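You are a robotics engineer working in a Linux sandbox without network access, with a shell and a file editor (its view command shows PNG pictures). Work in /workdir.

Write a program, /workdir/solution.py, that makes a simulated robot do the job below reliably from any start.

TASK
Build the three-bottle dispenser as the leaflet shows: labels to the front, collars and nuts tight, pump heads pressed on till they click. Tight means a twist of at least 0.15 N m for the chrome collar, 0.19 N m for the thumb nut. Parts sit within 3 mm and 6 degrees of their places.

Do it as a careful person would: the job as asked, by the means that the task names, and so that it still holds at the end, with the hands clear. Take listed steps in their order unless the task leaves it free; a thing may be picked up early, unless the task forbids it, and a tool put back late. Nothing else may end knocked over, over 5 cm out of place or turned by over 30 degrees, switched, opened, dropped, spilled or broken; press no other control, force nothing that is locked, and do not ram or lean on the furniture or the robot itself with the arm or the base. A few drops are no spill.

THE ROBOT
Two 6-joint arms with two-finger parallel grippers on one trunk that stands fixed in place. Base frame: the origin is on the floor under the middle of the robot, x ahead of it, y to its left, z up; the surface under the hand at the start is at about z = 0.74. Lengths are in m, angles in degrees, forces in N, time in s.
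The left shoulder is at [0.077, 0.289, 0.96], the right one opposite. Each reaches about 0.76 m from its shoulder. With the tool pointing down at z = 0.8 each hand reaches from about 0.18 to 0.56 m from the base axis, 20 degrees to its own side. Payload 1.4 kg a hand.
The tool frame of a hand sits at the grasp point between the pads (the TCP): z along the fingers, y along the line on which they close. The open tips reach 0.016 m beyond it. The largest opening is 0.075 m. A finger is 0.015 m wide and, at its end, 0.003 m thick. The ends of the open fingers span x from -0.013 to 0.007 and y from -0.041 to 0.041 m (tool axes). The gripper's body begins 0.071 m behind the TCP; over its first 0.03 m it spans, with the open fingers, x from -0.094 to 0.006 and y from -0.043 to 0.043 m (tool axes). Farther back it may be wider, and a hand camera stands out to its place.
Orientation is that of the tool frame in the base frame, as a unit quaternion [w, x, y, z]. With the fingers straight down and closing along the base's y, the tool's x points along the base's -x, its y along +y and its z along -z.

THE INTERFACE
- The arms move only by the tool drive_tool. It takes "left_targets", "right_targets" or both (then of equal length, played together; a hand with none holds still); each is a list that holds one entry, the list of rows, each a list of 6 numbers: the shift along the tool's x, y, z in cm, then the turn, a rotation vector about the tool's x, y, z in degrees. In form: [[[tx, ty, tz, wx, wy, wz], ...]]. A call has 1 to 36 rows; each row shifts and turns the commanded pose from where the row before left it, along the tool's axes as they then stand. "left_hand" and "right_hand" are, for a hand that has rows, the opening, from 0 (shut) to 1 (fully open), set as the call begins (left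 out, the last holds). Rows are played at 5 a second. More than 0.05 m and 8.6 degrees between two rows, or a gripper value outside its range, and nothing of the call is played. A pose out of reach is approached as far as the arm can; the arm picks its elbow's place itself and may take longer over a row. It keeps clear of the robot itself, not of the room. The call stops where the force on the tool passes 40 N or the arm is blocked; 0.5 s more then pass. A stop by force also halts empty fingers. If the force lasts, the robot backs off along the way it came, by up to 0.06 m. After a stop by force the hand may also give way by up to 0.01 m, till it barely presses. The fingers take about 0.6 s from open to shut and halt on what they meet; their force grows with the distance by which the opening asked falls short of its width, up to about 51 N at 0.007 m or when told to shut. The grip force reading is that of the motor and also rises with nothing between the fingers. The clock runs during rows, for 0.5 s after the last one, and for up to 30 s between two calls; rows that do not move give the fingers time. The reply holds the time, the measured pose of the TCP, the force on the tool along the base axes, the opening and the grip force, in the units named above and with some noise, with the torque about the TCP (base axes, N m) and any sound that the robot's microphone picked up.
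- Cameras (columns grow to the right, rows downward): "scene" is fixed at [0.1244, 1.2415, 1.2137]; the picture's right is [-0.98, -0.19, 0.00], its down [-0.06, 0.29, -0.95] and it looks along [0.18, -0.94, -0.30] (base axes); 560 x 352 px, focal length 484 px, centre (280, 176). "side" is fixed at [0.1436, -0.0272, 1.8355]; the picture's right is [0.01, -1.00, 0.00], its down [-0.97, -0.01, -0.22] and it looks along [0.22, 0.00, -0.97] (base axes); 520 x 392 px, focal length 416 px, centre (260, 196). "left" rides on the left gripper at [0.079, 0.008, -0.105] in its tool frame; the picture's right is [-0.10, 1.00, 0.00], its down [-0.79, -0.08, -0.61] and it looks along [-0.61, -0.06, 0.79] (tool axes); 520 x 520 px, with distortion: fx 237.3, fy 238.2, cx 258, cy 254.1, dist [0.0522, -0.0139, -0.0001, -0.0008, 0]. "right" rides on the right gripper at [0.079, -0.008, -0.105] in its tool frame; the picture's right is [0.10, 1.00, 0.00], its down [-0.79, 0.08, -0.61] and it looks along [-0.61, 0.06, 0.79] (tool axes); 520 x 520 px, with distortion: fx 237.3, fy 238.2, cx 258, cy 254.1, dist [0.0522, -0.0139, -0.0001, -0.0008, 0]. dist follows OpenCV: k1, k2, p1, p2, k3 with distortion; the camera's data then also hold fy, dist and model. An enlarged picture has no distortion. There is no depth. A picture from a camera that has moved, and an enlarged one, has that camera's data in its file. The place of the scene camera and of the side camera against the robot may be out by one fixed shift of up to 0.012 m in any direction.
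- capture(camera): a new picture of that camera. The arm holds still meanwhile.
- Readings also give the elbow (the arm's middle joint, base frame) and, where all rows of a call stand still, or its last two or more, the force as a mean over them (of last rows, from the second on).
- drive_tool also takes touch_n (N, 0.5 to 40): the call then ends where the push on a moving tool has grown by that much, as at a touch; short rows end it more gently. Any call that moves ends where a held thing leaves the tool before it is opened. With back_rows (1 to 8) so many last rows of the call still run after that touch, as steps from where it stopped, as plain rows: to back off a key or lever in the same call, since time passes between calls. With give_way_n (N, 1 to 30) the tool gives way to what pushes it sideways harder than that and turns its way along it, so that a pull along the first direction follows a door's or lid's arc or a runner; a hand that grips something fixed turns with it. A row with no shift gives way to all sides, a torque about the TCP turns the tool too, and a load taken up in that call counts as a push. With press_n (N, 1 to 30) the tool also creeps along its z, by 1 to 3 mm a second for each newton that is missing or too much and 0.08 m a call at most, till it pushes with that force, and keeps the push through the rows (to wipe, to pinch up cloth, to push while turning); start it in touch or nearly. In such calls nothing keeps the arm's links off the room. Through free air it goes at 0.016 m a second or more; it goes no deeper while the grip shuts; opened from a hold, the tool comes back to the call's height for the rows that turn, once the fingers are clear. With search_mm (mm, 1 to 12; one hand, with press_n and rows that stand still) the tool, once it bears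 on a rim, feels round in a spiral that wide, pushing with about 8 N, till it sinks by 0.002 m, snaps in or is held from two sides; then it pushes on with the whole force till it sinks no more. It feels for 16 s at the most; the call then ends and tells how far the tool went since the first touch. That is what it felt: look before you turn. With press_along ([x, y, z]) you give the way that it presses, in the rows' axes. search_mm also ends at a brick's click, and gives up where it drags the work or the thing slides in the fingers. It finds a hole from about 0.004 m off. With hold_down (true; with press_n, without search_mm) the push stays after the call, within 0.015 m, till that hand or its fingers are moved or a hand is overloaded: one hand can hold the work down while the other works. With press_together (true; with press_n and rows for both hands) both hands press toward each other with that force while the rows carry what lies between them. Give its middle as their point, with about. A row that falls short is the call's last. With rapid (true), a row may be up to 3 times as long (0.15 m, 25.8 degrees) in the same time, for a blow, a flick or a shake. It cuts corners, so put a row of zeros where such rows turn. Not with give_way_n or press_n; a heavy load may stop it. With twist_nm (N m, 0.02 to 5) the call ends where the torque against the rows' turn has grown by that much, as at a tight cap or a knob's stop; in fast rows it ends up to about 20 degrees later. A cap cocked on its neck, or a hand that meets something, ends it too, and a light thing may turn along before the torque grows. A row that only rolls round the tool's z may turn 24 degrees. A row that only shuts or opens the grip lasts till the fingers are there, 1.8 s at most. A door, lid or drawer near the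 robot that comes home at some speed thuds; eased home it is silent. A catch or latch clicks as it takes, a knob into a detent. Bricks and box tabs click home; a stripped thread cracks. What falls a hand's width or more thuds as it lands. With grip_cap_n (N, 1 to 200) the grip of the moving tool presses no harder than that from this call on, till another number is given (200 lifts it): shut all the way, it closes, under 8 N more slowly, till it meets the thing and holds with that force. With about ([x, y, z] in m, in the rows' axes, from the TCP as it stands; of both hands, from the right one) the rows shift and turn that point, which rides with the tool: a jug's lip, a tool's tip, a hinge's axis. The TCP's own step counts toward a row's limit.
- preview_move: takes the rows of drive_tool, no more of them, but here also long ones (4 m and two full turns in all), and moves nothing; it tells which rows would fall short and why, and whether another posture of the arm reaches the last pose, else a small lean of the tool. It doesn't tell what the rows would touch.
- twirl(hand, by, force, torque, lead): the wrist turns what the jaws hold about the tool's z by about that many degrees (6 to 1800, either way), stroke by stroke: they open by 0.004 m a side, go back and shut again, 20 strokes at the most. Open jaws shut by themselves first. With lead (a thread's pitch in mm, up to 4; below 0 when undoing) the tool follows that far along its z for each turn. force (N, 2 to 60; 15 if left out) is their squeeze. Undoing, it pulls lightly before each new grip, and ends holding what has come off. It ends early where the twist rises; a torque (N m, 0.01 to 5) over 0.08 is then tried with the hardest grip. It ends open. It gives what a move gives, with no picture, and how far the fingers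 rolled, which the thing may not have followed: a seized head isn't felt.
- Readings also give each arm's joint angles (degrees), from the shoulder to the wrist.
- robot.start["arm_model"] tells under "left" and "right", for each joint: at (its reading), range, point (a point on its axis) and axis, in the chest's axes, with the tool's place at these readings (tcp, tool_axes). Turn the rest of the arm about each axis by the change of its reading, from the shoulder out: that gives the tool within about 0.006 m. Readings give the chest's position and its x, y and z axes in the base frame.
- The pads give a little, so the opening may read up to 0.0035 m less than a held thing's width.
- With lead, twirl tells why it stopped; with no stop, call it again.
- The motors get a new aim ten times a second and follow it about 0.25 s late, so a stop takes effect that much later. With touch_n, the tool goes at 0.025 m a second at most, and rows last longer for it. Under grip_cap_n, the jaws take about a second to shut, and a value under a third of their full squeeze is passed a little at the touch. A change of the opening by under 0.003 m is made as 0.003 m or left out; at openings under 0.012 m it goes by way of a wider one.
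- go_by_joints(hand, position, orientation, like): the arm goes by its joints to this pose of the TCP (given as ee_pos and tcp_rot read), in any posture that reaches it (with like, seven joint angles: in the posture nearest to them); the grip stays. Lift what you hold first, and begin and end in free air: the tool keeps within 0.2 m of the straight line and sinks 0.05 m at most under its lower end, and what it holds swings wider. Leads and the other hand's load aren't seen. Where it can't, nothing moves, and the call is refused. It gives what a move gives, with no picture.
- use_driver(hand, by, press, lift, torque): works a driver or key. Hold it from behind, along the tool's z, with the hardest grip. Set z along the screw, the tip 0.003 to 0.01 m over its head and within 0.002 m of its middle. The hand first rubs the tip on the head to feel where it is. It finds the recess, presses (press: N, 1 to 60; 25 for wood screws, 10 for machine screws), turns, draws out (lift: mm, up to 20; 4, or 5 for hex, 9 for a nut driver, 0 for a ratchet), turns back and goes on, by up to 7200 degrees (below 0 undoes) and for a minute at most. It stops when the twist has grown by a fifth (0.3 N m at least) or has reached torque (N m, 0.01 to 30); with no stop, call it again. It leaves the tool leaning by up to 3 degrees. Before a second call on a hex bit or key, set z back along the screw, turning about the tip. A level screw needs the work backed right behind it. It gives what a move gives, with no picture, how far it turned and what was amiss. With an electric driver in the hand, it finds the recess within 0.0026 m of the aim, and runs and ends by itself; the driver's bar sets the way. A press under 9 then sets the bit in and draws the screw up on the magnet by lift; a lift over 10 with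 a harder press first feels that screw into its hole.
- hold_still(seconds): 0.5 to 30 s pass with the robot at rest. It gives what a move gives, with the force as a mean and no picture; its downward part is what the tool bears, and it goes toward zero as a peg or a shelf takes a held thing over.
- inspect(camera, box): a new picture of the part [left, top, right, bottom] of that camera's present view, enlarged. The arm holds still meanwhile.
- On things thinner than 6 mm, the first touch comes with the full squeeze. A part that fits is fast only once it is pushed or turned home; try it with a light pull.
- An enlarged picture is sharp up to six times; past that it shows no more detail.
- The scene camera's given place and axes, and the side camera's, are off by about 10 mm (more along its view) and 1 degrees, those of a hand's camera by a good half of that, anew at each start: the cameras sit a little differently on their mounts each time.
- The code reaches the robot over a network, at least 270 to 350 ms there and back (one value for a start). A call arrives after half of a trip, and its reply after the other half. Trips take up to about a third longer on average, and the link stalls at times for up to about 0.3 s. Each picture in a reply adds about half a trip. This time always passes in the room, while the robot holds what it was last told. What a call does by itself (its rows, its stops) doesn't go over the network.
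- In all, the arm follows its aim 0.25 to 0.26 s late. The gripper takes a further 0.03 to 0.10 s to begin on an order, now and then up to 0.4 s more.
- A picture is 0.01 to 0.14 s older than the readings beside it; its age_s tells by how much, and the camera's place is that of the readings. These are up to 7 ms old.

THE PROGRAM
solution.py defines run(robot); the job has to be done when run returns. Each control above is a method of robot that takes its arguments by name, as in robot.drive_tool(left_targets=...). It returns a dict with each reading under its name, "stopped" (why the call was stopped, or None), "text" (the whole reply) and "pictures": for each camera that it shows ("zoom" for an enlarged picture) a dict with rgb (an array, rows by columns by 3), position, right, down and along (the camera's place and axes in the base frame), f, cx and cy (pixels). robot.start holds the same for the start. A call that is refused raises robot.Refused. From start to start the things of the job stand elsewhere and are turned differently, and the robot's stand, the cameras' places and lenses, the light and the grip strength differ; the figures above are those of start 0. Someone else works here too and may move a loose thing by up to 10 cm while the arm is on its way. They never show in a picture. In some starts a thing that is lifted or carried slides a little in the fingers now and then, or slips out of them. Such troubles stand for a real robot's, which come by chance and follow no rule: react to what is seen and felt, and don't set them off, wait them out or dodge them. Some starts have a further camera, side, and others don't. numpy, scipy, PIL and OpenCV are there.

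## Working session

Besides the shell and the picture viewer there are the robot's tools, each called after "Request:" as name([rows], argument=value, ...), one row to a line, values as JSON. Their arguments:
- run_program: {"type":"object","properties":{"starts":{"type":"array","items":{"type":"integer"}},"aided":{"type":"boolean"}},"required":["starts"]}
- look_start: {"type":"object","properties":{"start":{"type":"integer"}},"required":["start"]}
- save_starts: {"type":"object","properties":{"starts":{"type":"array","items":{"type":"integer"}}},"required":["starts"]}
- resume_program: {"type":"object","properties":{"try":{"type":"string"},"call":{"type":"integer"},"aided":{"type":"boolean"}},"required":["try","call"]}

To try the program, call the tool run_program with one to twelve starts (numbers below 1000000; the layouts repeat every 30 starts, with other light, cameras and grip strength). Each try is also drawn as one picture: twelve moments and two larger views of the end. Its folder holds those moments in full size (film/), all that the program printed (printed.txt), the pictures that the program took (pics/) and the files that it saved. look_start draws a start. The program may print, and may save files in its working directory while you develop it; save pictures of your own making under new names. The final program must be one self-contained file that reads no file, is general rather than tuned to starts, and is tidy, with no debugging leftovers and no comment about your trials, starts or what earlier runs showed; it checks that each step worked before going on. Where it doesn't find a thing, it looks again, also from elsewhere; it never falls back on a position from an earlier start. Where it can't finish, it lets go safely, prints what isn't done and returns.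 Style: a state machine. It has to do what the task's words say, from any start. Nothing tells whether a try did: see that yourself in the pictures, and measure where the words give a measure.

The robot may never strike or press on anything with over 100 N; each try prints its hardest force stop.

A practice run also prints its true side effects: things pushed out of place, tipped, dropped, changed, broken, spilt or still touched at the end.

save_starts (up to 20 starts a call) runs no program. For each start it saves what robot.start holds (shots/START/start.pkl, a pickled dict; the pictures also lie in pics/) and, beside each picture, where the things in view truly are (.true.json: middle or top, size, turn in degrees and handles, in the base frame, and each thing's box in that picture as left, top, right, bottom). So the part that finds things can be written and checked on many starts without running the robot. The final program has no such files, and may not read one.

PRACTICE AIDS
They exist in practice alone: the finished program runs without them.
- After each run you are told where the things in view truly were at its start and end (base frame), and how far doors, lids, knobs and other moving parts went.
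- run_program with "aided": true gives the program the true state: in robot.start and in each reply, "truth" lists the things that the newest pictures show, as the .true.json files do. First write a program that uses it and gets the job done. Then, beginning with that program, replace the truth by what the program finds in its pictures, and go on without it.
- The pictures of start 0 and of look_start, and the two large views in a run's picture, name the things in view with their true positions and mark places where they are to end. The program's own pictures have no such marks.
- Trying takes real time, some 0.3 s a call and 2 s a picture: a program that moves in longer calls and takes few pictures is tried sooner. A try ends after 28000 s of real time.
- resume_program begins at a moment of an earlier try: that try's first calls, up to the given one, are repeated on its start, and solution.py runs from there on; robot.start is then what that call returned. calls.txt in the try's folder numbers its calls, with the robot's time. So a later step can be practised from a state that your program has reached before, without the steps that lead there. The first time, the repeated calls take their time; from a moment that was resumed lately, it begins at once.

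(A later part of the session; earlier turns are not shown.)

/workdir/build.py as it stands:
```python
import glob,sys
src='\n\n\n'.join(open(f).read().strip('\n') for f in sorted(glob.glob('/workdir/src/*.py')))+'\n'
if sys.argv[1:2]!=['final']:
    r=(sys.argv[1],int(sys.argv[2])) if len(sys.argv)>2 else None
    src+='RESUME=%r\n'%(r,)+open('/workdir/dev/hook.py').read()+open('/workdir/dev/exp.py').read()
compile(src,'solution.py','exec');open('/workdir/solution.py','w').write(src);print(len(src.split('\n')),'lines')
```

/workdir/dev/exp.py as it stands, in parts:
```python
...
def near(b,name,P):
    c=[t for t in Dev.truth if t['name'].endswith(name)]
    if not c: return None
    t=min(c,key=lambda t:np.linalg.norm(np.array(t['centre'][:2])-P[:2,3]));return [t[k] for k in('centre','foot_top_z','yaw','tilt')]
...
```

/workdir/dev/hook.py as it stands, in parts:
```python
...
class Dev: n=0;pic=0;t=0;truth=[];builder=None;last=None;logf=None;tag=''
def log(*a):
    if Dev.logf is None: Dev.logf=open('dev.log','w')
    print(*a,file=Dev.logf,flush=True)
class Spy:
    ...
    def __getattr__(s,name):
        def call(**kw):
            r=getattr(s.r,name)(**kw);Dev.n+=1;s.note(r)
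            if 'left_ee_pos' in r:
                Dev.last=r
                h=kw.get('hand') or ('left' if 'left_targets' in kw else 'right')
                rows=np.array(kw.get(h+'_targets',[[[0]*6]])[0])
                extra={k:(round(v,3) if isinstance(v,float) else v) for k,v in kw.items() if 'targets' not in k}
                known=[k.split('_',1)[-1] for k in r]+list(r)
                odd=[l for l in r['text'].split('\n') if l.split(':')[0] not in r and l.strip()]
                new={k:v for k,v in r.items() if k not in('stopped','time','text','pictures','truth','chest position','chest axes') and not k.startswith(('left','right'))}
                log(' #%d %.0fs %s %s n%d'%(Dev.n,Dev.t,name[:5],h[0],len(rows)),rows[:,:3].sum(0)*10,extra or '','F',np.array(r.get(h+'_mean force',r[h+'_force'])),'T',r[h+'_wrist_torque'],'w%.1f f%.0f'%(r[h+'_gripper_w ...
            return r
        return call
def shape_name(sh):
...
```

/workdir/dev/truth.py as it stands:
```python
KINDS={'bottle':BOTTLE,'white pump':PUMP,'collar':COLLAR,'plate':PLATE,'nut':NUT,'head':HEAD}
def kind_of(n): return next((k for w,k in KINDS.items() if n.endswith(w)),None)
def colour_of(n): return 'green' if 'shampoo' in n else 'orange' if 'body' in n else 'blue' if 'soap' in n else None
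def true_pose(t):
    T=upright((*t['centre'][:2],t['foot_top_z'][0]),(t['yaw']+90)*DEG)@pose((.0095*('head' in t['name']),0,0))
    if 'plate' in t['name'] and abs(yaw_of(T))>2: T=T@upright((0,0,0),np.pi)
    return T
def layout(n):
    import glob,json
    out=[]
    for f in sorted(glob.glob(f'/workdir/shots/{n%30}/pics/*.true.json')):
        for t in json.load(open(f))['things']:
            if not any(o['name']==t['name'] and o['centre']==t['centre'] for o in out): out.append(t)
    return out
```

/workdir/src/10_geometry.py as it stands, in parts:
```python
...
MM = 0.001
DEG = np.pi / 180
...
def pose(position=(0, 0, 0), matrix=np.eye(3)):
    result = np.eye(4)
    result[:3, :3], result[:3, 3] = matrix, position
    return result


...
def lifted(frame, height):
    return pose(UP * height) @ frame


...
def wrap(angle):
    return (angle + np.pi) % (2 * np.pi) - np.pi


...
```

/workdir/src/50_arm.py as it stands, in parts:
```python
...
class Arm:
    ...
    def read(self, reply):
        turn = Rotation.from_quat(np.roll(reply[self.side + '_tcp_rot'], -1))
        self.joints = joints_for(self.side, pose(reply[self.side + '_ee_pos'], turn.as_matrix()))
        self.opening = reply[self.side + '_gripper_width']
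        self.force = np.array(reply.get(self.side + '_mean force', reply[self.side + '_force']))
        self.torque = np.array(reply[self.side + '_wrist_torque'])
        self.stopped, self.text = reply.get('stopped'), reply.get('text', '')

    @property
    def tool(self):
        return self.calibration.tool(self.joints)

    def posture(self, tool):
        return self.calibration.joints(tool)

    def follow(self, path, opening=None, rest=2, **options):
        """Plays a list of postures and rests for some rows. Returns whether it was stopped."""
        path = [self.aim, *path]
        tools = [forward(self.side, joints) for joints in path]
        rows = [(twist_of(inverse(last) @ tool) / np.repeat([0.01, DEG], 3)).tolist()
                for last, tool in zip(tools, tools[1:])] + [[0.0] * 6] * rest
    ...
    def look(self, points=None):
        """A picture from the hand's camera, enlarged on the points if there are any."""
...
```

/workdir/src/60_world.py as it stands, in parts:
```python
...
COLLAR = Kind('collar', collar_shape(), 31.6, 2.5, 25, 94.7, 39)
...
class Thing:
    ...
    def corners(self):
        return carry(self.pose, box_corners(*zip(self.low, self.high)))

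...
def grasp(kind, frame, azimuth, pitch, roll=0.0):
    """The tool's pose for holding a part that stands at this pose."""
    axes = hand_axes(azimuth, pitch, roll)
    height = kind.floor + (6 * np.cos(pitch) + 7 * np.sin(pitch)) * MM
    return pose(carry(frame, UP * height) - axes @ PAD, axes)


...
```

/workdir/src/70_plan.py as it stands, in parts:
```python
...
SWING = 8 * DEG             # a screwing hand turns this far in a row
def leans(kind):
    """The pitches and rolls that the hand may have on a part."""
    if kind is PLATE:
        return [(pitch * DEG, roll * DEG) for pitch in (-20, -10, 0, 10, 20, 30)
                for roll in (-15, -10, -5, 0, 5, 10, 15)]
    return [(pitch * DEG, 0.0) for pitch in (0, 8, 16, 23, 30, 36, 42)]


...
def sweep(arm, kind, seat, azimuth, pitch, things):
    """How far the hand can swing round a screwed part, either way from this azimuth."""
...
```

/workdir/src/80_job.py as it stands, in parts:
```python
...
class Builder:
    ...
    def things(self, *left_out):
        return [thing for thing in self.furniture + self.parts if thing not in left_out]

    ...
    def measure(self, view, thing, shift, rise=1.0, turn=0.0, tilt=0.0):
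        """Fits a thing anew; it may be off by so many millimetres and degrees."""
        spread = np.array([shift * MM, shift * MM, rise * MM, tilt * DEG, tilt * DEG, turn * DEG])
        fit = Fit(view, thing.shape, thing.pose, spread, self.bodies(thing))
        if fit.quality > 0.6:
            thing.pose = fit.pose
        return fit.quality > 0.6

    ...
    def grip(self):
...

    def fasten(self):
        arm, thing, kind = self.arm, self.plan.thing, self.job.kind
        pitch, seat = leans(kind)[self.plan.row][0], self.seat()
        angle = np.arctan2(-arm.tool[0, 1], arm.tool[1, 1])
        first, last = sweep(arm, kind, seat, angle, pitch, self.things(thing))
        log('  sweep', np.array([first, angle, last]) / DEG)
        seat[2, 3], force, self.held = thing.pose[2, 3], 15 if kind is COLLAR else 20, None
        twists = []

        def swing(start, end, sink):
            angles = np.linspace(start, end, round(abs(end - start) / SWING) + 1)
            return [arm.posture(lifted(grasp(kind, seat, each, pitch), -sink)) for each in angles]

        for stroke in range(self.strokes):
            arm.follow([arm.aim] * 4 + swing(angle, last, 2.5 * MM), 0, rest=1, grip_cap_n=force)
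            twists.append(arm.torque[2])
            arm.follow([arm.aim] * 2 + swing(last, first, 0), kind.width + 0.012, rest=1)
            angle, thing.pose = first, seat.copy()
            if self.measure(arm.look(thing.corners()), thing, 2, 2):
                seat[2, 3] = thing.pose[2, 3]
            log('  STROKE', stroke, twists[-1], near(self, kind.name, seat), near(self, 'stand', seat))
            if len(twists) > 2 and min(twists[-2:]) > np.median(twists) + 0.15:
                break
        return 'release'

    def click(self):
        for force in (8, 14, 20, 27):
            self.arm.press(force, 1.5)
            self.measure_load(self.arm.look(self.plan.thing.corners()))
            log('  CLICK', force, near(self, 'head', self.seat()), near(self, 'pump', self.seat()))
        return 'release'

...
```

```bash
cd /workdir
python3 - <<'E'
p='src/80_job.py';s=open(p).read()
a=s.index("    def fasten(self)");b=s.index("    def click(")
s=s[:a]+'''    def fasten(self):
        arm, thing, kind = self.arm, self.plan.thing, self.job.kind
        pitch, seat = leans(kind)[self.plan.row][0], self.seat()
        middle = arm.azimuth
        first, last = sweep(arm, kind, seat, middle, pitch, self.things(thing))
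        log('  sweep', np.array([first, middle, last]) / DEG)
        seat[2, 3], force, self.held = thing.pose[2, 3], 20 if kind is COLLAR else 25, None

        def swing(end, sink=0.0, stride=SWING):
            start = middle + wrap(arm.azimuth - middle)
            angles = np.linspace(start, end, int(abs(end - start) / stride) + 2)
            return [arm.posture(lifted(grasp(kind, seat, each, pitch), -sink)) for each in angles]

        for stroke in range(self.strokes):
            stopped = arm.follow([arm.aim] * 4 + swing(last, 1.5 * MM), 0, rest=0, grip_cap_n=force, twist_nm=0.15)
            arm.follow([arm.aim] * 2 + swing(middle if stopped else first), kind.width + 0.012, rest=1)
            thing.pose = seat.copy()
            if self.measure(arm.look(thing.corners()), thing, 2, 2):
                seat[2, 3] = thing.pose[2, 3]
            log('  STROKE', stroke, near(self, kind.name, seat), near(self, 'stand', seat))
            if stopped:
                arm.grip(0, force)
                stopped = arm.follow(swing(middle - 20 * DEG, 0, 1.5 * DEG), rest=0, twist_nm=0.26)
                arm.grip(kind.width + 0.012)
                arm.look(thing.corners())
                log('  CONFIRM', stopped, wrap(arm.azimuth - middle) / DEG, near(self, kind.name, seat), near(self, 'stand', seat))
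                if stopped:
                    break
        return 'release'

'''+s[b:]
open(p,'w').write(s)
p='src/50_arm.py';s=open(p).read()
s=s.replace('''    def posture(self''','''    @property
    def azimuth(self):
        return np.arctan2(-self.tool[0, 1], self.tool[1, 1])

    def posture(self''')
open(p,'w').write(s)
E
sed -i 's/^            return r$/            return r/; s/new or .., *. \/ ..join(o for o in odd if o.strip()!=str(r\[.stopped.\]))\[:300\])/XX/' dev/hook.py; python3 - <<'E'
p='/workdir/dev/hook.py';s=open(p).read()
a=s.index("                extra={");b=s.index("            return r\n        return call")
s=s[:a]+'''                extra=' '.join('%s=%.3g'%(k.split('_')[0] if 'hand' not in k else 'open',v) for k,v in kw.items() if 'targets' not in k and isinstance(v,(int,float)))
                new={k:v for k,v in r.items() if k not in('stopped','time','text','pictures','truth','chest position','chest axes') and not k.startswith(('left','right','stopped'))}
                odd=[l for l in r['text'].split('\\n') if l.split(':')[0] not in r and l.strip()]
                log(' #%d %.0fs %s n%d'%(Dev.n,Dev.t,h[0],len(rows)),rows[:,:3].sum(0)*10,extra,'F',np.array(r.get(h+'_mean force',r[h+'_force'])),'T',r[h+'_wrist_torque'],'w%.1f f%.0f'%(r[h+'_gripper_width']*1e3,r[h+'_finger_force']),(r['stopped'] or '').split(';')[0].replace(' (%s hand)'%h,'')[8:],new or '',' / '.join(odd)[:300])
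'''+s[b:]
open(p,'w').write(s)
E
python3 build.py 012_start0 236
```

```text
1358 lines
```

Request:
resume_program(try="012_start0", call=236, aided=true)

```text
start 0: the program ran to its end; ended at 1244 s after 257 calls; force stops 0; side effects: none; picture: runs/015_start0/film.png
truly, at the start (base frame, m): square shampoo bottle middle [0.364, 0.335, 0.789], turned -71.0 degrees; white pump middle [0.5, -0.202, 0.795], turned -90.0 degrees; square body wash bottle middle [0.382, 0.474, 0.789], turned 12.0 degrees; white pump middle [0.5, -0.25, 0.795], turned -90.0 degrees; square hand soap bottle middle [0.227, 0.171, 0.789], turned -53.0 degrees; white pump middle [0.5, -0.298, 0.795], turned -90.0 degrees; locking plate middle [0.48, 0.35, 0.754], turned -90.0 degrees; chrome collar middle [0.453, -0.095, 0.747], turned 56.0 degrees; pump head middle [0.246, -0.066, 0.75], turned -116.0 degrees; chrome collar middle [0.36, -0.182, 0.747], turned -69.0 degrees; pump head middle [0.286, -0.233, 0.75], turned -78.0 degrees; chrome collar middle [0.398, -0.338, 0.747], turned -56.0 degrees; pump head middle [0.299, -0.34, 0.75], turned -63.0 degrees; thumb nut middle [0.268, -0.144, 0.747], turned -102.0 degrees; thumb nut middle [0.223, -0.327, 0.747], turned -134.0 degrees; dispenser stand middle [0.37, 0.05, 0.795], turned -90.0 degrees
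truly, at the end (base frame, m): square shampoo bottle middle [0.37, 0.112, 0.795], turned -91.0 degrees; white pump middle [0.369, 0.05, 0.825], turned -121.0 degrees; square body wash bottle middle [0.369, 0.05, 0.795], turned -90.0 degrees; white pump middle [0.37, -0.013, 0.825], turned -150.0 degrees; square hand soap bottle middle [0.37, -0.013, 0.795], turned -90.0 degrees; white pump middle [0.369, 0.112, 0.825], turned -93.0 degrees; locking plate middle [0.369, 0.05, 0.834], turned -90.0 degrees; chrome collar middle [0.453, -0.095, 0.747], turned 56.0 degrees; pump head middle [0.246, -0.066, 0.75], turned -116.0 degrees; chrome collar middle [0.36, -0.182, 0.747], turned -69.0 degrees; pump head middle [0.286, -0.233, 0.75], turned -78.0 degrees; chrome collar middle [0.37, 0.112, 0.842], turned -63.0 degrees; pump head middle [0.299, -0.34, 0.75], turned -63.0 degrees; thumb nut middle [0.37, 0.166, 0.843], turned -131.0 degrees; thumb nut middle [0.223, -0.327, 0.747], turned -134.0 degrees; dispenser stand middle [0.37, 0.05, 0.795], turned -90.0 degrees
Traceback (most recent call last):
  File "solution.py", line 1336, in run
    b.advance()
    ~~~~~~~~~^^
  File "solution.py", line 1020, in advance
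    self.state = getattr(self, self.state)()
                 ~~~~~~~~~~~~~~~~~~~~~~~~~^^
  File "solution.py", line 1126, in approach
    raise Trouble('the %s is not where it was' % thing.kind.name)
<run_path>.Trouble: the nut is not where it was

calls 493 time 1243.0 real 1422
```

```bash
cd /workdir; sed -n '/STROKE 7/,$p' runs/015_start0/dev.log | cut -c1-190 | awk '/== fasten.*nut/{f=1} f&&/STROKE/{n++} {if(!(f&&n>3&&n<24&&!/STROKE|CONF/))print}' | sed 's/, \[0.74, 0.85\]//' | head -190
```

```text
  STROKE 7 [[0.37, 0.112, 0.843], [0.836, 0.851], 110.0, 0] [[0.37, 0.05, 0.795], -90.0, 0]
 #274 540s r n21 [-3.4  9.5  3.5] grip=20 twist=0.15 open=0 F [-2.1 -3.5  0.9] T [-0.08, 0.0, 0.07] w31.1 f18   
 #275 545s r n20 [  2.4 -10.1  -2.2] open=0.581 F [-2.9 -1.6 -0.1] T [0.04, -0.01, -0.02] w43.3 f0   
  v276 collar q0.90 n83 sh0.83 d [ 1.1 -1.1 -0.5  0.   0.   0. ] at [ 1.1 60.9 95.4] tilt0.0 yaw0.0 vs truth [ 1.1 -1.1  0.4] yaw 0 (tilt 0)
  STROKE 8 [[0.37, 0.112, 0.842], [0.835, 0.85], -17.0, 0] [[0.37, 0.05, 0.795], -90.0, 0]
 #277 549s r n21 [-3.5  9.5  3.2] grip=20 twist=0.15 open=0 F [-1.4 -2.1  0.1] T [0.04, -0.01, -0.02] w30.7 f17 in row 10: the torque grew by the amount asked  
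 #278 552s r n10 [-1.1  4.8 -1.6] open=0.581 F [0.3 1.  0.1] T [-0.01, 0.01, 0.04] w43.7 f0   
  v279 collar q0.89 n79 sh0.81 d [-0.5 -0.2  0.9  0.   0.   0. ] at [-0.5 61.8 96.2] tilt0.0 yaw0.0 vs truth [-0.5 -0.2  1.2] yaw 0 (tilt 0)
  STROKE 9 [[0.37, 0.112, 0.842], [0.835, 0.85], -44.0, 0] [[0.37, 0.05, 0.795], -90.0, 0]
 #280 555s r n5 [0. 0. 0.] grip=20 open=0 F [ 0.9  0.6 -0.4] T [-0.02, -0.01, 0.03] w31.4 f18   
 #281 560s r n17 [-0.9  1.3 -0.8] twist=0.26 F [ 1.1  0.7 -1.5] T [-0.01, 0.0, 0.15] w30.7 f19   
 #282 562s r n2 [0. 0. 0.] grip=200 open=0.581 F [-0.8 -1.2 -0.1] T [0.01, 0.0, 0.01] w43.7 f0   
  CONFIRM False -17.26981783645762 [[0.37, 0.112, 0.842], [0.835, 0.85], -48.0, 0] [[0.37, 0.05, 0.795], -90.0, 0]
 #284 566s r n10 [-0.9  2.3  1.2] grip=20 twist=0.15 open=0 F [ 0.8 -3.3  0. ] T [-0.01, 0.07, 0.38] w30.7 f18   
 #285 571s r n20 [  2.4 -10.1  -2.2] open=0.581 F [-2.8 -2.5 -0.7] T [0.01, -0.03, 0.0] w43.7 f0   
  v286 collar q0.91 n84 sh0.83 d [ 1.2 -1.1 -0.9  0.   0.   0. ] at [ 1.2 60.9 95.4] tilt0.0 yaw0.0 vs truth [ 1.2 -1.1  0.4] yaw 0 (tilt 0)
  STROKE 10 [[0.37, 0.112, 0.842], [0.835, 0.85], -48.0, 0] [[0.37, 0.05, 0.795], -90.0, 0]
 #287 578s r n22 [-3.3  9.5  3.5] grip=20 twist=0.15 open=0 F [-1.1 -3.4  0.7] T [-0.01, -0.01, 0.08] w31.4 f18   
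 #288 583s r n20 [  2.4 -10.1  -2.2] open=0.581 F [-2.7 -2.  -0.5] T [0.02, -0.05, -0.08] w43.7 f0   
  v289 collar q0.91 n84 sh0.83 d [ 1.1 -1.2 -0.1  0.   0.   0. ] at [ 1.1 60.8 95.3] tilt0.0 yaw0.0 vs truth [ 1.1 -1.2  0.3] yaw 0 (tilt 0)
  STROKE 11 [[0.37, 0.112, 0.842], [0.835, 0.85], -56.0, 0] [[0.37, 0.05, 0.795], -90.0, 0]
 #290 589s r n22 [-3.6  9.5  2.8] grip=20 twist=0.15 open=0 F [-0.4 -2.8 -0.6] T [-0.03, -0.03, 0.12] w31.4 f18   
 #291 594s r n20 [  2.4 -10.1  -2.2] open=0.581 F [-1.7 -3.2 -1.3] T [0.02, -0.07, -0.03] w44.0 f0   
  v292 collar q0.90 n82 sh0.82 d [ 1.2 -1.2 -0.   0.   0.   0. ] at [ 1.2 60.8 95.3] tilt0.0 yaw0.0 vs truth [ 1.2 -1.2  0.3] yaw 0 (tilt 0)
  STROKE 12 [[0.37, 0.112, 0.842], [0.835, 0.85], -56.0, 0] [[0.37, 0.05, 0.795], -90.0, 0]
 #293 601s r n22 [-3.7  9.5  2.7] grip=20 twist=0.15 open=0 F [-1.7 -3.9  0.3] T [-0.02, 0.01, 0.13] w31.4 f20   
 #294 606s r n20 [  2.4 -10.1  -2.2] open=0.581 F [-3.2 -2.9 -1.2] T [-0.02, -0.05, -0.05] w44.0 f0   
  v295 collar q0.92 n84 sh0.82 d [ 1.4 -1.1 -0.   0.   0.   0. ] at [ 1.4 60.9 95.2] tilt0.0 yaw0.0 vs truth [ 1.4 -1.1  0.2] yaw 0 (tilt 0)
  STROKE 13 [[0.37, 0.112, 0.842], [0.835, 0.85], -57.0, 0] [[0.37, 0.05, 0.795], -90.0, 0]
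 #296 612s r n22 [-3.7  9.5  2.8] grip=20 twist=0.15 open=0 F [ 1.6 -0.1  3.4] T [0.04, 0.01, 0.12] w31.1 f17   
 #297 618s r n20 [  2.4 -10.1  -2.2] open=0.581 F [-3.1 -2.3  0.6] T [-0.02, -0.01, -0.05] w44.0 f0   
  v298 collar q0.89 n81 sh0.82 d [ 1.4 -1.1  0.1  0.   0.   0. ] at [ 1.4 60.9 95.3] tilt0.0 yaw0.0 vs truth [ 1.4 -1.1  0.3] yaw 0 (tilt 0)
  STROKE 14 [[0.37, 0.112, 0.842], [0.835, 0.85], -57.0, 0] [[0.37, 0.05, 0.795], -90.0, 0]
 #299 624s r n22 [-3.7  9.5  2.6] grip=20 twist=0.15 open=0 F [-0.7 -2.9 -0.8] T [-0.01, 0.0, 0.2] w31.4 f19   
 #300 629s r n20 [  2.4 -10.1  -2.2] open=0.581 F [-3.3 -3.  -0.5] T [-0.02, 0.0, 0.0] w43.3 f0   
  v301 collar q0.90 n83 sh0.83 d [ 1.3 -1.2 -0.1  0.   0.   0. ] at [ 1.3 60.8 95.2] tilt0.0 yaw0.0 vs truth [ 1.3 -1.2  0.2] yaw 0 (tilt 0)
  STROKE 15 [[0.37, 0.112, 0.842], [0.835, 0.85], -59.0, 0] [[0.37, 0.05, 0.795], -90.0, 0]
 #302 636s r n22 [-3.6  9.5  2.8] grip=20 twist=0.15 open=0 F [-0.2 -3.8  0.3] T [-0.02, 0.02, 0.15] w31.4 f18   
 #303 641s r n20 [  2.4 -10.1  -2.2] open=0.581 F [-2.5 -3.2  0.1] T [0.0, -0.03, 0.0] w42.9 f0   
  v304 collar q0.89 n82 sh0.83 d [ 1.4 -1.2  0.   0.   0.   0. ] at [ 1.4 60.8 95.2] tilt0.0 yaw0.0 vs truth [ 1.4 -1.2  0.2] yaw 0 (tilt 0)
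  STROKE 16 [[0.37, 0.112, 0.842], [0.835, 0.85], -59.0, 0] [[0.37, 0.05, 0.795], -90.0, 0]
 #305 647s r n22 [-3.7  9.5  2.7] grip=20 twist=0.15 open=0 F [-1.5 -2.6  0.7] T [0.0, -0.02, 0.2] w31.4 f20   
 #306 652s r n20 [  2.4 -10.1  -2.2] open=0.581 F [-2.8 -3.3 -0.1] T [0.01, -0.01, -0.05] w43.3 f0   
  v307 collar q0.90 n83 sh0.83 d [ 1.4 -1.3  0.2  0.   0.   0. ] at [ 1.4 60.7 95.5] tilt0.0 yaw0.0 vs truth [ 1.4 -1.3  0.5] yaw 0 (tilt 0)
  STROKE 17 [[0.37, 0.112, 0.842], [0.835, 0.85], -60.0, 0] [[0.37, 0.05, 0.795], -90.0, 0]
 #308 659s r n22 [-3.7  9.5  2.5] grip=20 twist=0.15 open=0 F [-1.6 -3.   0.1] T [0.0, -0.03, 0.22] w31.4 f20   
 #309 664s r n20 [  2.4 -10.1  -2.2] open=0.581 F [-2.5 -2.5  0.7] T [0.0, -0.03, -0.03] w43.3 f0   
  v310 collar q0.91 n83 sh0.82 d [ 1.1 -1.  -0.1  0.   0.   0. ] at [ 1.1 61.  95.3] tilt0.0 yaw0.0 vs truth [ 1.1 -1.   0.3] yaw 0 (tilt 0)
  STROKE 18 [[0.37, 0.112, 0.842], [0.835, 0.85], -60.0, 0] [[0.37, 0.05, 0.795], -90.0, 0]
 #311 671s r n22 [-3.6  9.5  2.8] grip=20 twist=0.15 open=0 F [3.5 2.5 1.3] T [0.0, 0.02, -0.01] w4.1 f0 in row 22: the held thing left the tool  
 #312 674s r n10 [11.9 -5.5 -1.8] open=0.581 F [ 0.  -0.1 -1.2] T [0.0, 0.04, -0.03] w43.3 f0   
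  v313 collar q0.91 n78 sh0.78 d [ 2.2 -1.2  0.8  0.   0.   0. ] at [ 2.2 60.8 96.1] tilt0.0 yaw0.0 vs truth [ 1.2 -1.2  1.1] yaw 0 (tilt 0)
  STROKE 19 [[0.371, 0.112, 0.842], [0.835, 0.85], -59.0, 0] [[0.37, 0.05, 0.795], -90.0, 0]
 #314 677s r n5 [0. 0. 0.] grip=20 open=0 F [ 0.8  1.2 -0.2] T [0.01, 0.02, -0.03] w30.7 f17   
 #315 681s r n15 [-0.9  1.3 -0.7] twist=0.26 F [-1.1 -1.5 -0.6] T [0.0, 0.04, 0.13] w30.3 f16   
 #316 683s r n2 [0. 0. 0.] grip=200 open=0.581 F [0.1 0.6 0.4] T [0.0, 0.04, 0.03] w43.3 f0   
  CONFIRM False -18.964610872729015 [[0.37, 0.112, 0.842], [0.835, 0.85], -59.0, 0] [[0.37, 0.05, 0.795], -90.0, 0]
 #318 687s r n10 [-0.9  2.3  1.2] grip=20 twist=0.15 open=0 F [-1.5 -3.1  1. ] T [0.03, 0.01, 0.18] w31.4 f19   
 #319 692s r n20 [  2.4 -10.1  -2.2] open=0.581 F [-2.4 -0.2  0.8] T [0.01, -0.05, -0.01] w42.9 f0   
  v320 collar q0.91 n84 sh0.83 d [ 1.  -1.4 -0.7  0.   0.   0. ] at [ 1.  60.6 95.4] tilt0.0 yaw0.0 vs truth [ 1.  -1.4  0.4] yaw 0 (tilt 0)
  STROKE 20 [[0.37, 0.112, 0.842], [0.835, 0.85], -61.0, 0] [[0.37, 0.05, 0.795], -90.0, 0]
 #321 699s r n22 [-3.4  9.5  3.4] grip=20 twist=0.15 open=0 F [-0.9 -3.   0.6] T [0.03, 0.0, 0.16] w31.1 f18   
 #322 704s r n20 [  2.4 -10.1  -2.2] open=0.581 F [-2.3 -2.3  0.3] T [0.0, -0.03, -0.02] w42.9 f0   
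  v323 collar q0.92 n84 sh0.82 d [ 0.7 -0.9 -0.1  0.   0.   0. ] at [ 0.7 61.1 95.3] tilt0.0 yaw0.0 vs truth [ 0.7 -0.9  0.3] yaw 0 (tilt 0)
  STROKE 21 [[0.37, 0.112, 0.842], [0.835, 0.85], -60.0, 0] [[0.37, 0.05, 0.795], -90.0, 0]
 #324 710s r n22 [-3.6  9.5  2.8] grip=20 twist=0.15 open=0 F [-0.7 -3.2 -0.1] T [-0.02, 0.0, 0.15] w31.4 f19   
 #325 715s r n20 [  2.4 -10.1  -2.2] open=0.581 F [-2.6 -1.9 -0.8] T [-0.02, -0.04, -0.01] w43.3 f0   
  v326 collar q0.92 n85 sh0.83 d [ 1.4 -1.6  0.1  0.   0.   0. ] at [ 1.4 60.4 95.4] tilt0.0 yaw0.0 vs truth [ 1.4 -1.6  0.4] yaw 0 (tilt 0)
  STROKE 22 [[0.37, 0.112, 0.842], [0.835, 0.85], -61.0, 0] [[0.37, 0.05, 0.795], -90.0, 0]
 #327 722s r n22 [-3.7  9.5  2.6] grip=20 twist=0.15 open=0 F [-1.5 -3.1 -0.8] T [-0.01, 0.03, 0.23] w31.4 f20   
 #328 727s r n20 [  2.4 -10.1  -2.2] open=0.581 F [-2.8 -3.3 -0.1] T [-0.02, -0.03, -0.01] w43.3 f0   
  v329 collar q0.92 n85 sh0.83 d [ 1.  -1.3  0.1  0.   0.   0. ] at [ 1.  60.7 95.5] tilt0.0 yaw0.0 vs truth [ 1.  -1.3  0.5] yaw 0 (tilt 0)
  STROKE 23 [[0.37, 0.112, 0.842], [0.835, 0.85], -61.0, 0] [[0.37, 0.05, 0.795], -90.0, 0]
 #330 730s r n21 [-3.7  9.5  2.6] grip=20 twist=0.15 open=0 F [-3.7 -1.8 -0.8] T [0.05, -0.03, -0.25] w31.1 f16 in row 8: the torque grew by the amount asked  
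 #331 734s r n13 [0.3 4.7 1.3] open=0.581 F [ 1.1  1.3 -0.8] T [-0.01, 0.04, 0.05] w44.0 f0   
  v332 collar q0.89 n79 sh0.81 d [-0.3 -0.1  1.   0.   0.   0. ] at [-0.3 61.9 96.5] tilt0.0 yaw0.0 vs truth [-0.3 -0.1  1.5] yaw 0 (tilt 0)
  STROKE 24 [[0.37, 0.112, 0.842], [0.835, 0.85], -58.0, 0] [[0.37, 0.05, 0.795], -90.0, 0]
 #333 737s r n5 [0. 0. 0.] grip=20 open=0 F [ 0.8  0.8 -0.2] T [-0.02, 0.01, -0.01] w30.7 f21   
 #334 741s r n16 [-1.   1.3 -0.9] twist=0.26 F [-1.6 -3.9 -4.7] T [-0.05, 0.02, 0.34] w31.4 f21   
 #335 743s r n2 [0. 0. 0.] grip=200 open=0.581 F [-1.4 -2.1 -0.8] T [0.0, 0.0, -0.01] w43.3 f0   
  CONFIRM False -17.581691152107656 [[0.37, 0.112, 0.842], [0.835, 0.85], -62.0, 0] [[0.37, 0.05, 0.795], -90.0, 0]
 #337 747s r n10 [-0.9  2.3  1.2] grip=20 twist=0.15 open=0 F [-1.4 -3.6 -0.1] T [-0.01, 0.0, 0.19] w31.1 f17   
 #338 752s r n20 [  2.4 -10.1  -2.2] open=0.581 F [-1.8 -0.8 -0.4] T [-0.01, 0.02, -0.03] w43.3 f0   
  v339 collar q0.90 n83 sh0.83 d [ 0.9 -0.9 -0.9  0.   0.   0. ] at [ 0.9 61.1 95.6] tilt0.0 yaw0.0 vs truth [ 0.9 -0.9  0.6] yaw 0 (tilt 0)
  STROKE 25 [[0.37, 0.112, 0.842], [0.835, 0.85], -61.0, 0] [[0.37, 0.05, 0.795], -90.0, 0]
 #340 759s r n22 [-3.3  9.5  3.6] grip=20 twist=0.15 open=0 F [-0.3 -2.6 -0.3] T [0.0, 0.06, 0.21] w31.4 f20   
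 #341 764s r n20 [  2.4 -10.1  -2.2] open=0.581 F [-3.1 -2.6 -0.9] T [-0.01, -0.02, -0.03] w43.3 f0   
  v342 collar q0.91 n83 sh0.82 d [ 1.2 -1.  -0.3  0.   0.   0. ] at [ 1.2 61.  95.3] tilt0.0 yaw0.0 vs truth [ 1.2 -1.   0.3] yaw 0 (tilt 0)
  STROKE 26 [[0.37, 0.112, 0.842], [0.835, 0.85], -62.0, 0] [[0.37, 0.05, 0.795], -90.0, 0]
 #343 771s r n22 [-3.5  9.5  3. ] grip=20 twist=0.15 open=0 F [-0.9 -3.1 -0.8] T [-0.01, 0.0, 0.21] w31.4 f18   
 #344 776s r n20 [  2.4 -10.1  -2.2] open=0.581 F [-2.9 -3.   0. ] T [-0.02, -0.01, -0.01] w43.3 f0   
  v345 collar q0.92 n85 sh0.83 d [ 1.1 -1.  -0.1  0.   0.   0. ] at [ 1.1 61.  95.2] tilt0.0 yaw0.0 vs truth [ 1.1 -1.   0.2] yaw 0 (tilt 0)
  STROKE 27 [[0.37, 0.112, 0.842], [0.835, 0.85], -63.0, 0] [[0.37, 0.05, 0.795], -90.0, 0]
 #346 783s r n22 [-3.6  9.5  2.8] grip=20 twist=0.15 open=0 F [1.5 1.5 4.3] T [0.01, 0.02, 0.2] w31.4 f18   
 #347 788s r n20 [  2.4 -10.1  -2.2] open=0.581 F [-2.4 -2.3 -1.5] T [-0.01, -0.04, -0.03] w43.3 f0   
  v348 collar q0.93 n86 sh0.83 d [ 0.7 -0.6  0.3  0.   0.   0. ] at [ 0.7 61.4 95.5] tilt0.0 yaw0.0 vs truth [ 0.7 -1.6  0.5] yaw 0 (tilt 0)
  STROKE 28 [[0.37, 0.113, 0.842], [0.835, 0.85], -62.0, 0] [[0.37, 0.05, 0.795], -90.0, 0]
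 #349 794s r n22 [-3.8  9.5  2.4] grip=20 twist=0.15 open=0 F [-1.5 -3.4 -0.8] T [0.02, 0.03, 0.27] w31.8 f20   
 #350 800s r n20 [  2.4 -10.1  -2.2] open=0.581 F [-3.  -2.5  0. ] T [0.0, -0.03, 0.0] w43.3 f0   
  v351 collar q0.93 n86 sh0.83 d [ 1.3 -1.1 -0.1  0.   0.   0. ] at [ 1.3 60.9 95.4] tilt0.0 yaw0.0 vs truth [ 1.3 -1.1  0.4] yaw 0 (tilt 0)
  STROKE 29 [[0.37, 0.112, 0.842], [0.835, 0.85], -63.0, 0] [[0.37, 0.05, 0.795], -90.0, 0]
 #352 806s r n22 [-3.6  9.5  2.8] grip=20 twist=0.15 open=0 F [ 0.2 -0.4 -0.7] T [-0.05, 0.04, 0.24] w31.4 f20   
 #353 811s r n20 [  2.4 -10.1  -2.2] open=0.581 F [-3.3 -3.  -0.4] T [0.02, -0.03, -0.02] w43.3 f0   
  v354 collar q0.92 n85 sh0.83 d [ 1.  -1.   0.1  0.   0.   0. ] at [ 1.  61.  95.4] tilt0.0 yaw0.0 vs truth [ 1.  -1.   0.4] yaw 0 (tilt 0)
  STROKE 30 [[0.37, 0.112, 0.842], [0.835, 0.85], -62.0, 0] [[0.37, 0.05, 0.795], -90.0, 0]
 #355 818s r n22 [-3.7  9.5  2.7] grip=20 twist=0.15 open=0 F [-1.8 -3.6  0.2] T [-0.02, 0.01, 0.24] w31.8 f20   
 #356 823s r n20 [  2.4 -10.1  -2.2] open=0.581 F [-2.9 -1.5 -0.2] T [-0.01, 0.0, -0.03] w43.3 f0   
  v357 collar q0.92 n85 sh0.83 d [ 1.  -0.9  0.1  0.   0.   0. ] at [ 1.  61.1 95.5] tilt0.0 yaw0.0 vs truth [ 1.  -0.9  0.5] yaw 0 (tilt 0)
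  STROKE 31 [[0.37, 0.112, 0.842], [0.835, 0.85], -63.0, 0] [[0.37, 0.05, 0.795], -90.0, 0]
 #358 829s r n22 [-3.7  9.5  2.6] grip=20 twist=0.15 open=0 F [-2.8 -2.6 -0.1] T [0.03, 0.02, 0.28] w31.8 f20   
 #359 834s r n20 [  2.4 -10.1  -2.2] open=0.581 F [-3.4 -3.4 -0.5] T [-0.02, -0.03, -0.04] w43.3 f0   
  v360 collar q0.93 n86 sh0.83 d [ 0.8 -0.9 -0.1  0.   0.   0. ] at [ 0.8 61.1 95.5] tilt0.0 yaw0.0 vs truth [ 0.8 -0.9  0.5] yaw 0 (tilt 0)
  STROKE 32 [[0.37, 0.112, 0.842], [0.835, 0.85], -63.0, 0] [[0.37, 0.05, 0.795], -90.0, 0]
 #361 841s r n22 [-3.6  9.5  2.8] grip=20 twist=0.15 open=0 F [-1.3 -3.5  1. ] T [0.01, 0.0, 0.24] w31.4 f19   
 #362 846s r n20 [  2.4 -10.1  -2.2] open=0.581 F [-2.9 -1.6  0.3] T [0.0, 0.0, -0.01] w43.3 f0   
  v363 collar q0.96 n88 sh0.83 d [ 0.9 -0.8 -0.1  0.   0.   0. ] at [ 0.9 61.2 95.3] tilt0.0 yaw0.0 vs truth [ 0.9 -0.8  0.3] yaw 0 (tilt 0)
  STROKE 33 [[0.37, 0.112, 0.842], [0.835, 0.85], -63.0, 0] [[0.37, 0.05, 0.795], -90.0, 0]
 #364 852s r n22 [-3.6  9.5  2.8] grip=20 twist=0.15 open=0 F [-2.  -2.1 -0.4] T [-0.01, -0.02, 0.25] w31.4 f20   
 #365 858s r n20 [  2.4 -10.1  -2.2] open=0.581 F [0.3 0.4 0.6] T [0.03, -0.02, -0.07] w43.3 f0   
  v366 collar q0.90 n83 sh0.83 d [ 0.8 -0.8  0.3  0.   0.   0. ] at [ 0.8 61.2 95.6] tilt0.0 yaw0.0 vs truth [ 0.8 -0.8  0.6] yaw 0 (tilt 0)
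  STROKE 34 [[0.37, 0.112, 0.842], [0.835, 0.85], -64.0, 0] [[0.37, 0.05, 0.795], -90.0, 0]
 #367 864s r n22 [-3.8  9.5  2.4] grip=20 twist=0.15 open=0 F [-1.9 -2.4  0.5] T [0.0, 0.02, 0.2] w31.4 f19   
 #368 869s r n20 [  2.4 -10.1  -2.2] open=0.581 F [-3.8 -2.7 -1.1] T [-0.01, -0.03, -0.02] w43.3 f0   
  v369 collar q0.90 n83 sh0.83 d [ 1.  -0.9 -0.1  0.   0.   0. ] at [ 1.  61.1 95.5] tilt0.0 yaw0.0 vs truth [ 1.  -0.9  0.5] yaw 0 (tilt 0)
  STROKE 35 [[0.37, 0.112, 0.842], [0.835, 0.85], -64.0, 0] [[0.37, 0.05, 0.795], -90.0, 0]
 #370 876s r n22 [-3.6  9.5  2.8] grip=20 twist=0.15 open=0 F [-0.2 -0.7 -1. ] T [-0.04, -0.01, 0.25] w31.4 f20   
 #371 881s r n20 [  2.4 -10.1  -2.2] open=0.581 F [-3.3 -3.1 -0.4] T [0.01, -0.04, 0.01] w43.3 f0   
  v372 collar q0.92 n85 sh0.83 d [ 0.9 -0.7 -0.1  0.   0.   0. ] at [ 0.9 61.3 95.4] tilt0.0 yaw0.0 vs truth [ 0.9 -0.7  0.4] yaw 0 (tilt 0)
  STROKE 36 [[0.37, 0.112, 0.842], [0.835, 0.85], -63.0, 0] [[0.37, 0.05, 0.795], -90.0, 0]
 #373 887s r n22 [-3.6  9.5  2.8] grip=20 twist=0.15 open=0 F [-1.2 -2.1  0. ] T [-0.01, 0.02, 0.29] w31.8 f20   
 #374 892s r n20 [  2.4 -10.1  -2.2] open=0.581 F [-1.1 -1.6  0.6] T [0.0, -0.04, 0.0] w43.3 f0   
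  v375 collar q0.95 n87 sh0.83 d [ 0.7 -1.  -0.   0.   0.   0. ] at [ 0.7 61.  95.4] tilt0.0 yaw0.0 vs truth [ 0.7 -1.   0.4] yaw 0 (tilt 0)
  STROKE 37 [[0.37, 0.112, 0.842], [0.835, 0.85], -63.0, 0] [[0.37, 0.05, 0.795], -90.0, 0]
 #376 899s r n22 [-3.7  9.5  2.7] grip=20 twist=0.15 open=0 F [-0.9 -2.9  0.5] T [-0.03, -0.04, 0.23] w31.8 f20   
 #377 904s r n20 [  2.4 -10.1  -2.2] open=0.581 F [-0.9 -0.5 -0.9] T [0.07, 0.0, -0.02] w43.3 f0   
  v378 collar q0.91 n84 sh0.83 d [ 0.9 -1.   0.1  0.   0.   0. ] at [ 0.9 61.  95.5] tilt0.0 yaw0.0 vs truth [ 0.9 -1.   0.5] yaw 0 (tilt 0)
  STROKE 38 [[0.37, 0.112, 0.842], [0.835, 0.85], -64.0, 0] [[0.37, 0.05, 0.795], -90.0, 0]
 #379 911s r n22 [-3.7  9.5  2.6] grip=20 twist=0.15 open=0 F [ 0.  -0.3  0.5] T [-0.01, -0.03, 0.19] w31.4 f19   
 #380 916s r n20 [  2.4 -10.1  -2.2] open=0.581 F [-2.  -2.9 -0.3] T [0.03, -0.04, -0.03] w43.3 f0   
  v381 collar q0.93 n86 sh0.83 d [ 1.  -0.9 -0.2  0.   0.   0. ] at [ 1.  61.1 95.3] tilt0.0 yaw0.0 vs truth [ 1.  -0.9  0.3] yaw 0 (tilt 0)
  STROKE 39 [[0.37, 0.112, 0.842], [0.835, 0.85], -64.0, 0] [[0.37, 0.05, 0.795], -90.0, 0]
== release @381 916s real847 collar 62
   height [ 1.  61.1 95.3] None
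 #382 918s r n2 [0. 0. 0.] grip=200 open=0.555 F [-2.7 -2.4 -0.5] T [-0.02, -0.05, -0.01] w43.3 f0   
 #383 920s r n7 [-13.    1.4 -41.6]  F [-2.2 -2.  -0.4] T [-0.01, -0.03, -0.01] w43.3 f0   
== verify @383 920s real849 collar 62
  v384 stand q0.88 n99 sh0.31 d [ 0.2  0.5  0.   0.1  0.1 -0. ] at [0.2 0.5 0. ] tilt0.1 yaw-0.0 
  v385 collar q0.90 n84 sh0.84 d [-0.7  0.3  0.4  0.2  0.3  0. ] at [ 0.2 61.4 95.7] tilt0.4 yaw0.0 vs truth [ 0.2 -0.6  0.7] yaw 0 (tilt 0)
== choose @385 920s real851 collar 62
== approach @385 920s real852 plate 0 left pitch/roll [10.  0.] az-90 seat cost2.0
 #386 930s r n34 [ 490.2 -309.7 -216.2] open=1 F [ 1.5 -1.1  0.7] T [0.03, 0.0, 0.02] w75.1 f0   
 #387 937s l n29 [-193.8   24.1  204. ] open=0.853 F [-0.6 -0.1  0.8] T [0.04, 0.04, 0.0] w64.0 f0   
  v388 plate q0.85 n194 sh0.84 d [-0.4  3.3  1.5  0.   0.   0.1] at [109.6 303.3  13.5] tilt0.0 yaw0.1 vs truth [-0.4  3.3  1.5] yaw 0 (tilt 0)
== grip @388 937s real864 plate 0
 #389 941s l n11 [ 6.6  1.5 24.2]  F [-0.3  0.1  0.6] T [0.06, 0.03, 0.0] w64.0 f0   
  v390 plate q0.92 n195 sh0.79 d [-0.3 -0.2 -0.2  0.   0.  -0.1] at [109.2 303.1  13.3] tilt0.0 yaw0.1 vs truth [-0.8  3.1  1.3] yaw 0 (tilt 0)
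 #391 944s l n11 [ 0.8 -1.7  1.3]  F [-0.6 -0.2  0.9] T [0.03, 0.0, 0.03] w64.0 f0   
 #392 946s l n5 [0. 0. 0.] grip=200 open=0 F [-0.2  0.   1.7] T [0.01, 0.09, 0.04] w49.2 f51   
 #393 948s l n6 [ -4.6  -1.3 -29.6]  F [ 0.6 -0.4 -2.1] T [0.04, 0.01, 0.0] w49.2 f50   
  v394 plate q0.82 n155 sh0.70 d [ 0.   0.1 -0.2 -0.2  0.  -0. ] at [108.5 302.8  37.4] tilt0.3 yaw0.1 vs truth [-0.5  2.8  2.4] yaw 0 (tilt 0)
== carry @394 948s real874 plate 0
 #395 956s l n28 [-308.8 -107.9  -52.6]  F [-0.  -0.1 -0.4] T [0.02, -0.01, -0.01] w49.2 f51   
== align @395 956s real885 plate 0
  v396 stand q0.00 n0 sh0.00 d [0. 0. 0. 0. 0. 0.] at [-2.9  0.3 -0.9] tilt0.5 yaw0.1 
  v397 plate q0.89 n173 sh0.72 d [ 0.  -0.1 -0.2  0.3  0.1 -0.1] at [ -1.9   1.4 143.3] tilt0.4 yaw0.1 vs truth [0.1 0.4 2.3] yaw 0 (tilt 1)
  miss [-1.9  1.4 51.3  0.4 -0.   0.1]
 #398 959s l n8 [-0.5  1.9  5.2]  F [-0.3  0.2 -0.8] T [-0.02, 0.0, 0.02] w49.2 f51   
  v399 stand q0.00 n0 sh0.00 d [0. 0. 0. 0. 0. 0.] at [0. 0. 0.] tilt0.0 yaw0.0 
  v400 plate q0.88 n171 sh0.72 d [-0.   0.1  0.  -0.   0.1 -0. ] at [  0.9   0.5 139. ] tilt0.3 yaw0.0 vs truth [0.9 1.5 1. ] yaw 0 (tilt 0)
  miss [ 0.9  0.5 47.  -0.3  0.2  0. ]
 #401 963s l n8 [-0.3 -1.   1.1]  F [-0.5  0.1 -0.4] T [0.07, -0.02, 0.0] w49.2 f51   
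  v402 stand q0.00 n0 sh0.00 d [0. 0. 0. 0. 0. 0.] at [0. 0. 0.] tilt0.0 yaw0.0 
  v403 plate q0.89 n173 sh0.72 d [ 0.   0.  -0.  -0.   0.2  0. ] at [  0.3   0.2 138.2] tilt0.1 yaw0.2 vs truth [1.3 1.2 1.2] yaw 0 (tilt 1)
  miss [ 0.3  0.2 46.2  0.1  0.1  0.2]
== insert @403 963s real900 plate 0
 #404 969s l n20 [0. 0. 0.] press=4 F [-0.1 -0.  -0.3] T [0.04, 0.04, 0.01] w49.2 f51   
  v405 plate q0.86 n149 sh0.64 d [-0.  -0.4  0.2 -0.  -0.2  0. ] at [ -0.3   0.7 104.3] tilt0.2 yaw-0.1 vs truth [0.7 0.7 1.3] yaw -0 (tilt 1)
== release @405 969s real909 plate 0
   height [ -0.3   0.7 104.3] None
 #406 971s l n2 [0. 0. 0.] grip=200 open=0.8 F [ 0.6 -0.6  0. ] T [0.01, -0.04, 0.01] w59.9 f0   
 #407 973s l n6 [ -4.8  -1.1 -38.5]  F [ 0.2 -0.  -0.7] T [-0.01, 0.01, -0.02] w59.9 f0   
== verify @407 973s real912 plate 0
  v408 stand q0.00 n0 sh0.00 d [0. 0. 0. 0. 0. 0.] at [-8.1 -0.1 -2.2] tilt1.1 yaw-0.2 
  v409 plate q0.93 n177 sh0.71 d [  0.1   0.5 -10.4  -0.3   0.   -0. ] at [-0.2  1.2 93.8] tilt0.3 yaw-0.1 vs truth [0.8 1.2 1.8] yaw -0 (tilt 0)
== choose @409 973s real914 plate 0
== approach @409 973s real916 nut 116 left pitch/roll [16.  0.] az-60 seat cost2.3
 #410 981s l n23 [-141.8 -124.3  134.8] open=0.531 F [-0.5 -0.1  0.5] T [0.04, -0.01, 0.03] w40.0 f0   
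  v411 nut q0.96 n78 sh1.00 d [1.  0.3 0.  0.  0.  0. ] at [-101.  -193.7    0. ] tilt0.0 yaw-12.0 vs truth [1.  0.3 0. ] yaw 0 (tilt 0)
== grip @411 981s real921 nut 116
 #412 985s l n11 [ 7.2  1.2 26.3]  F [0.3 0.1 0.8] T [0.02, -0.03, 0.01] w40.0 f0   
```

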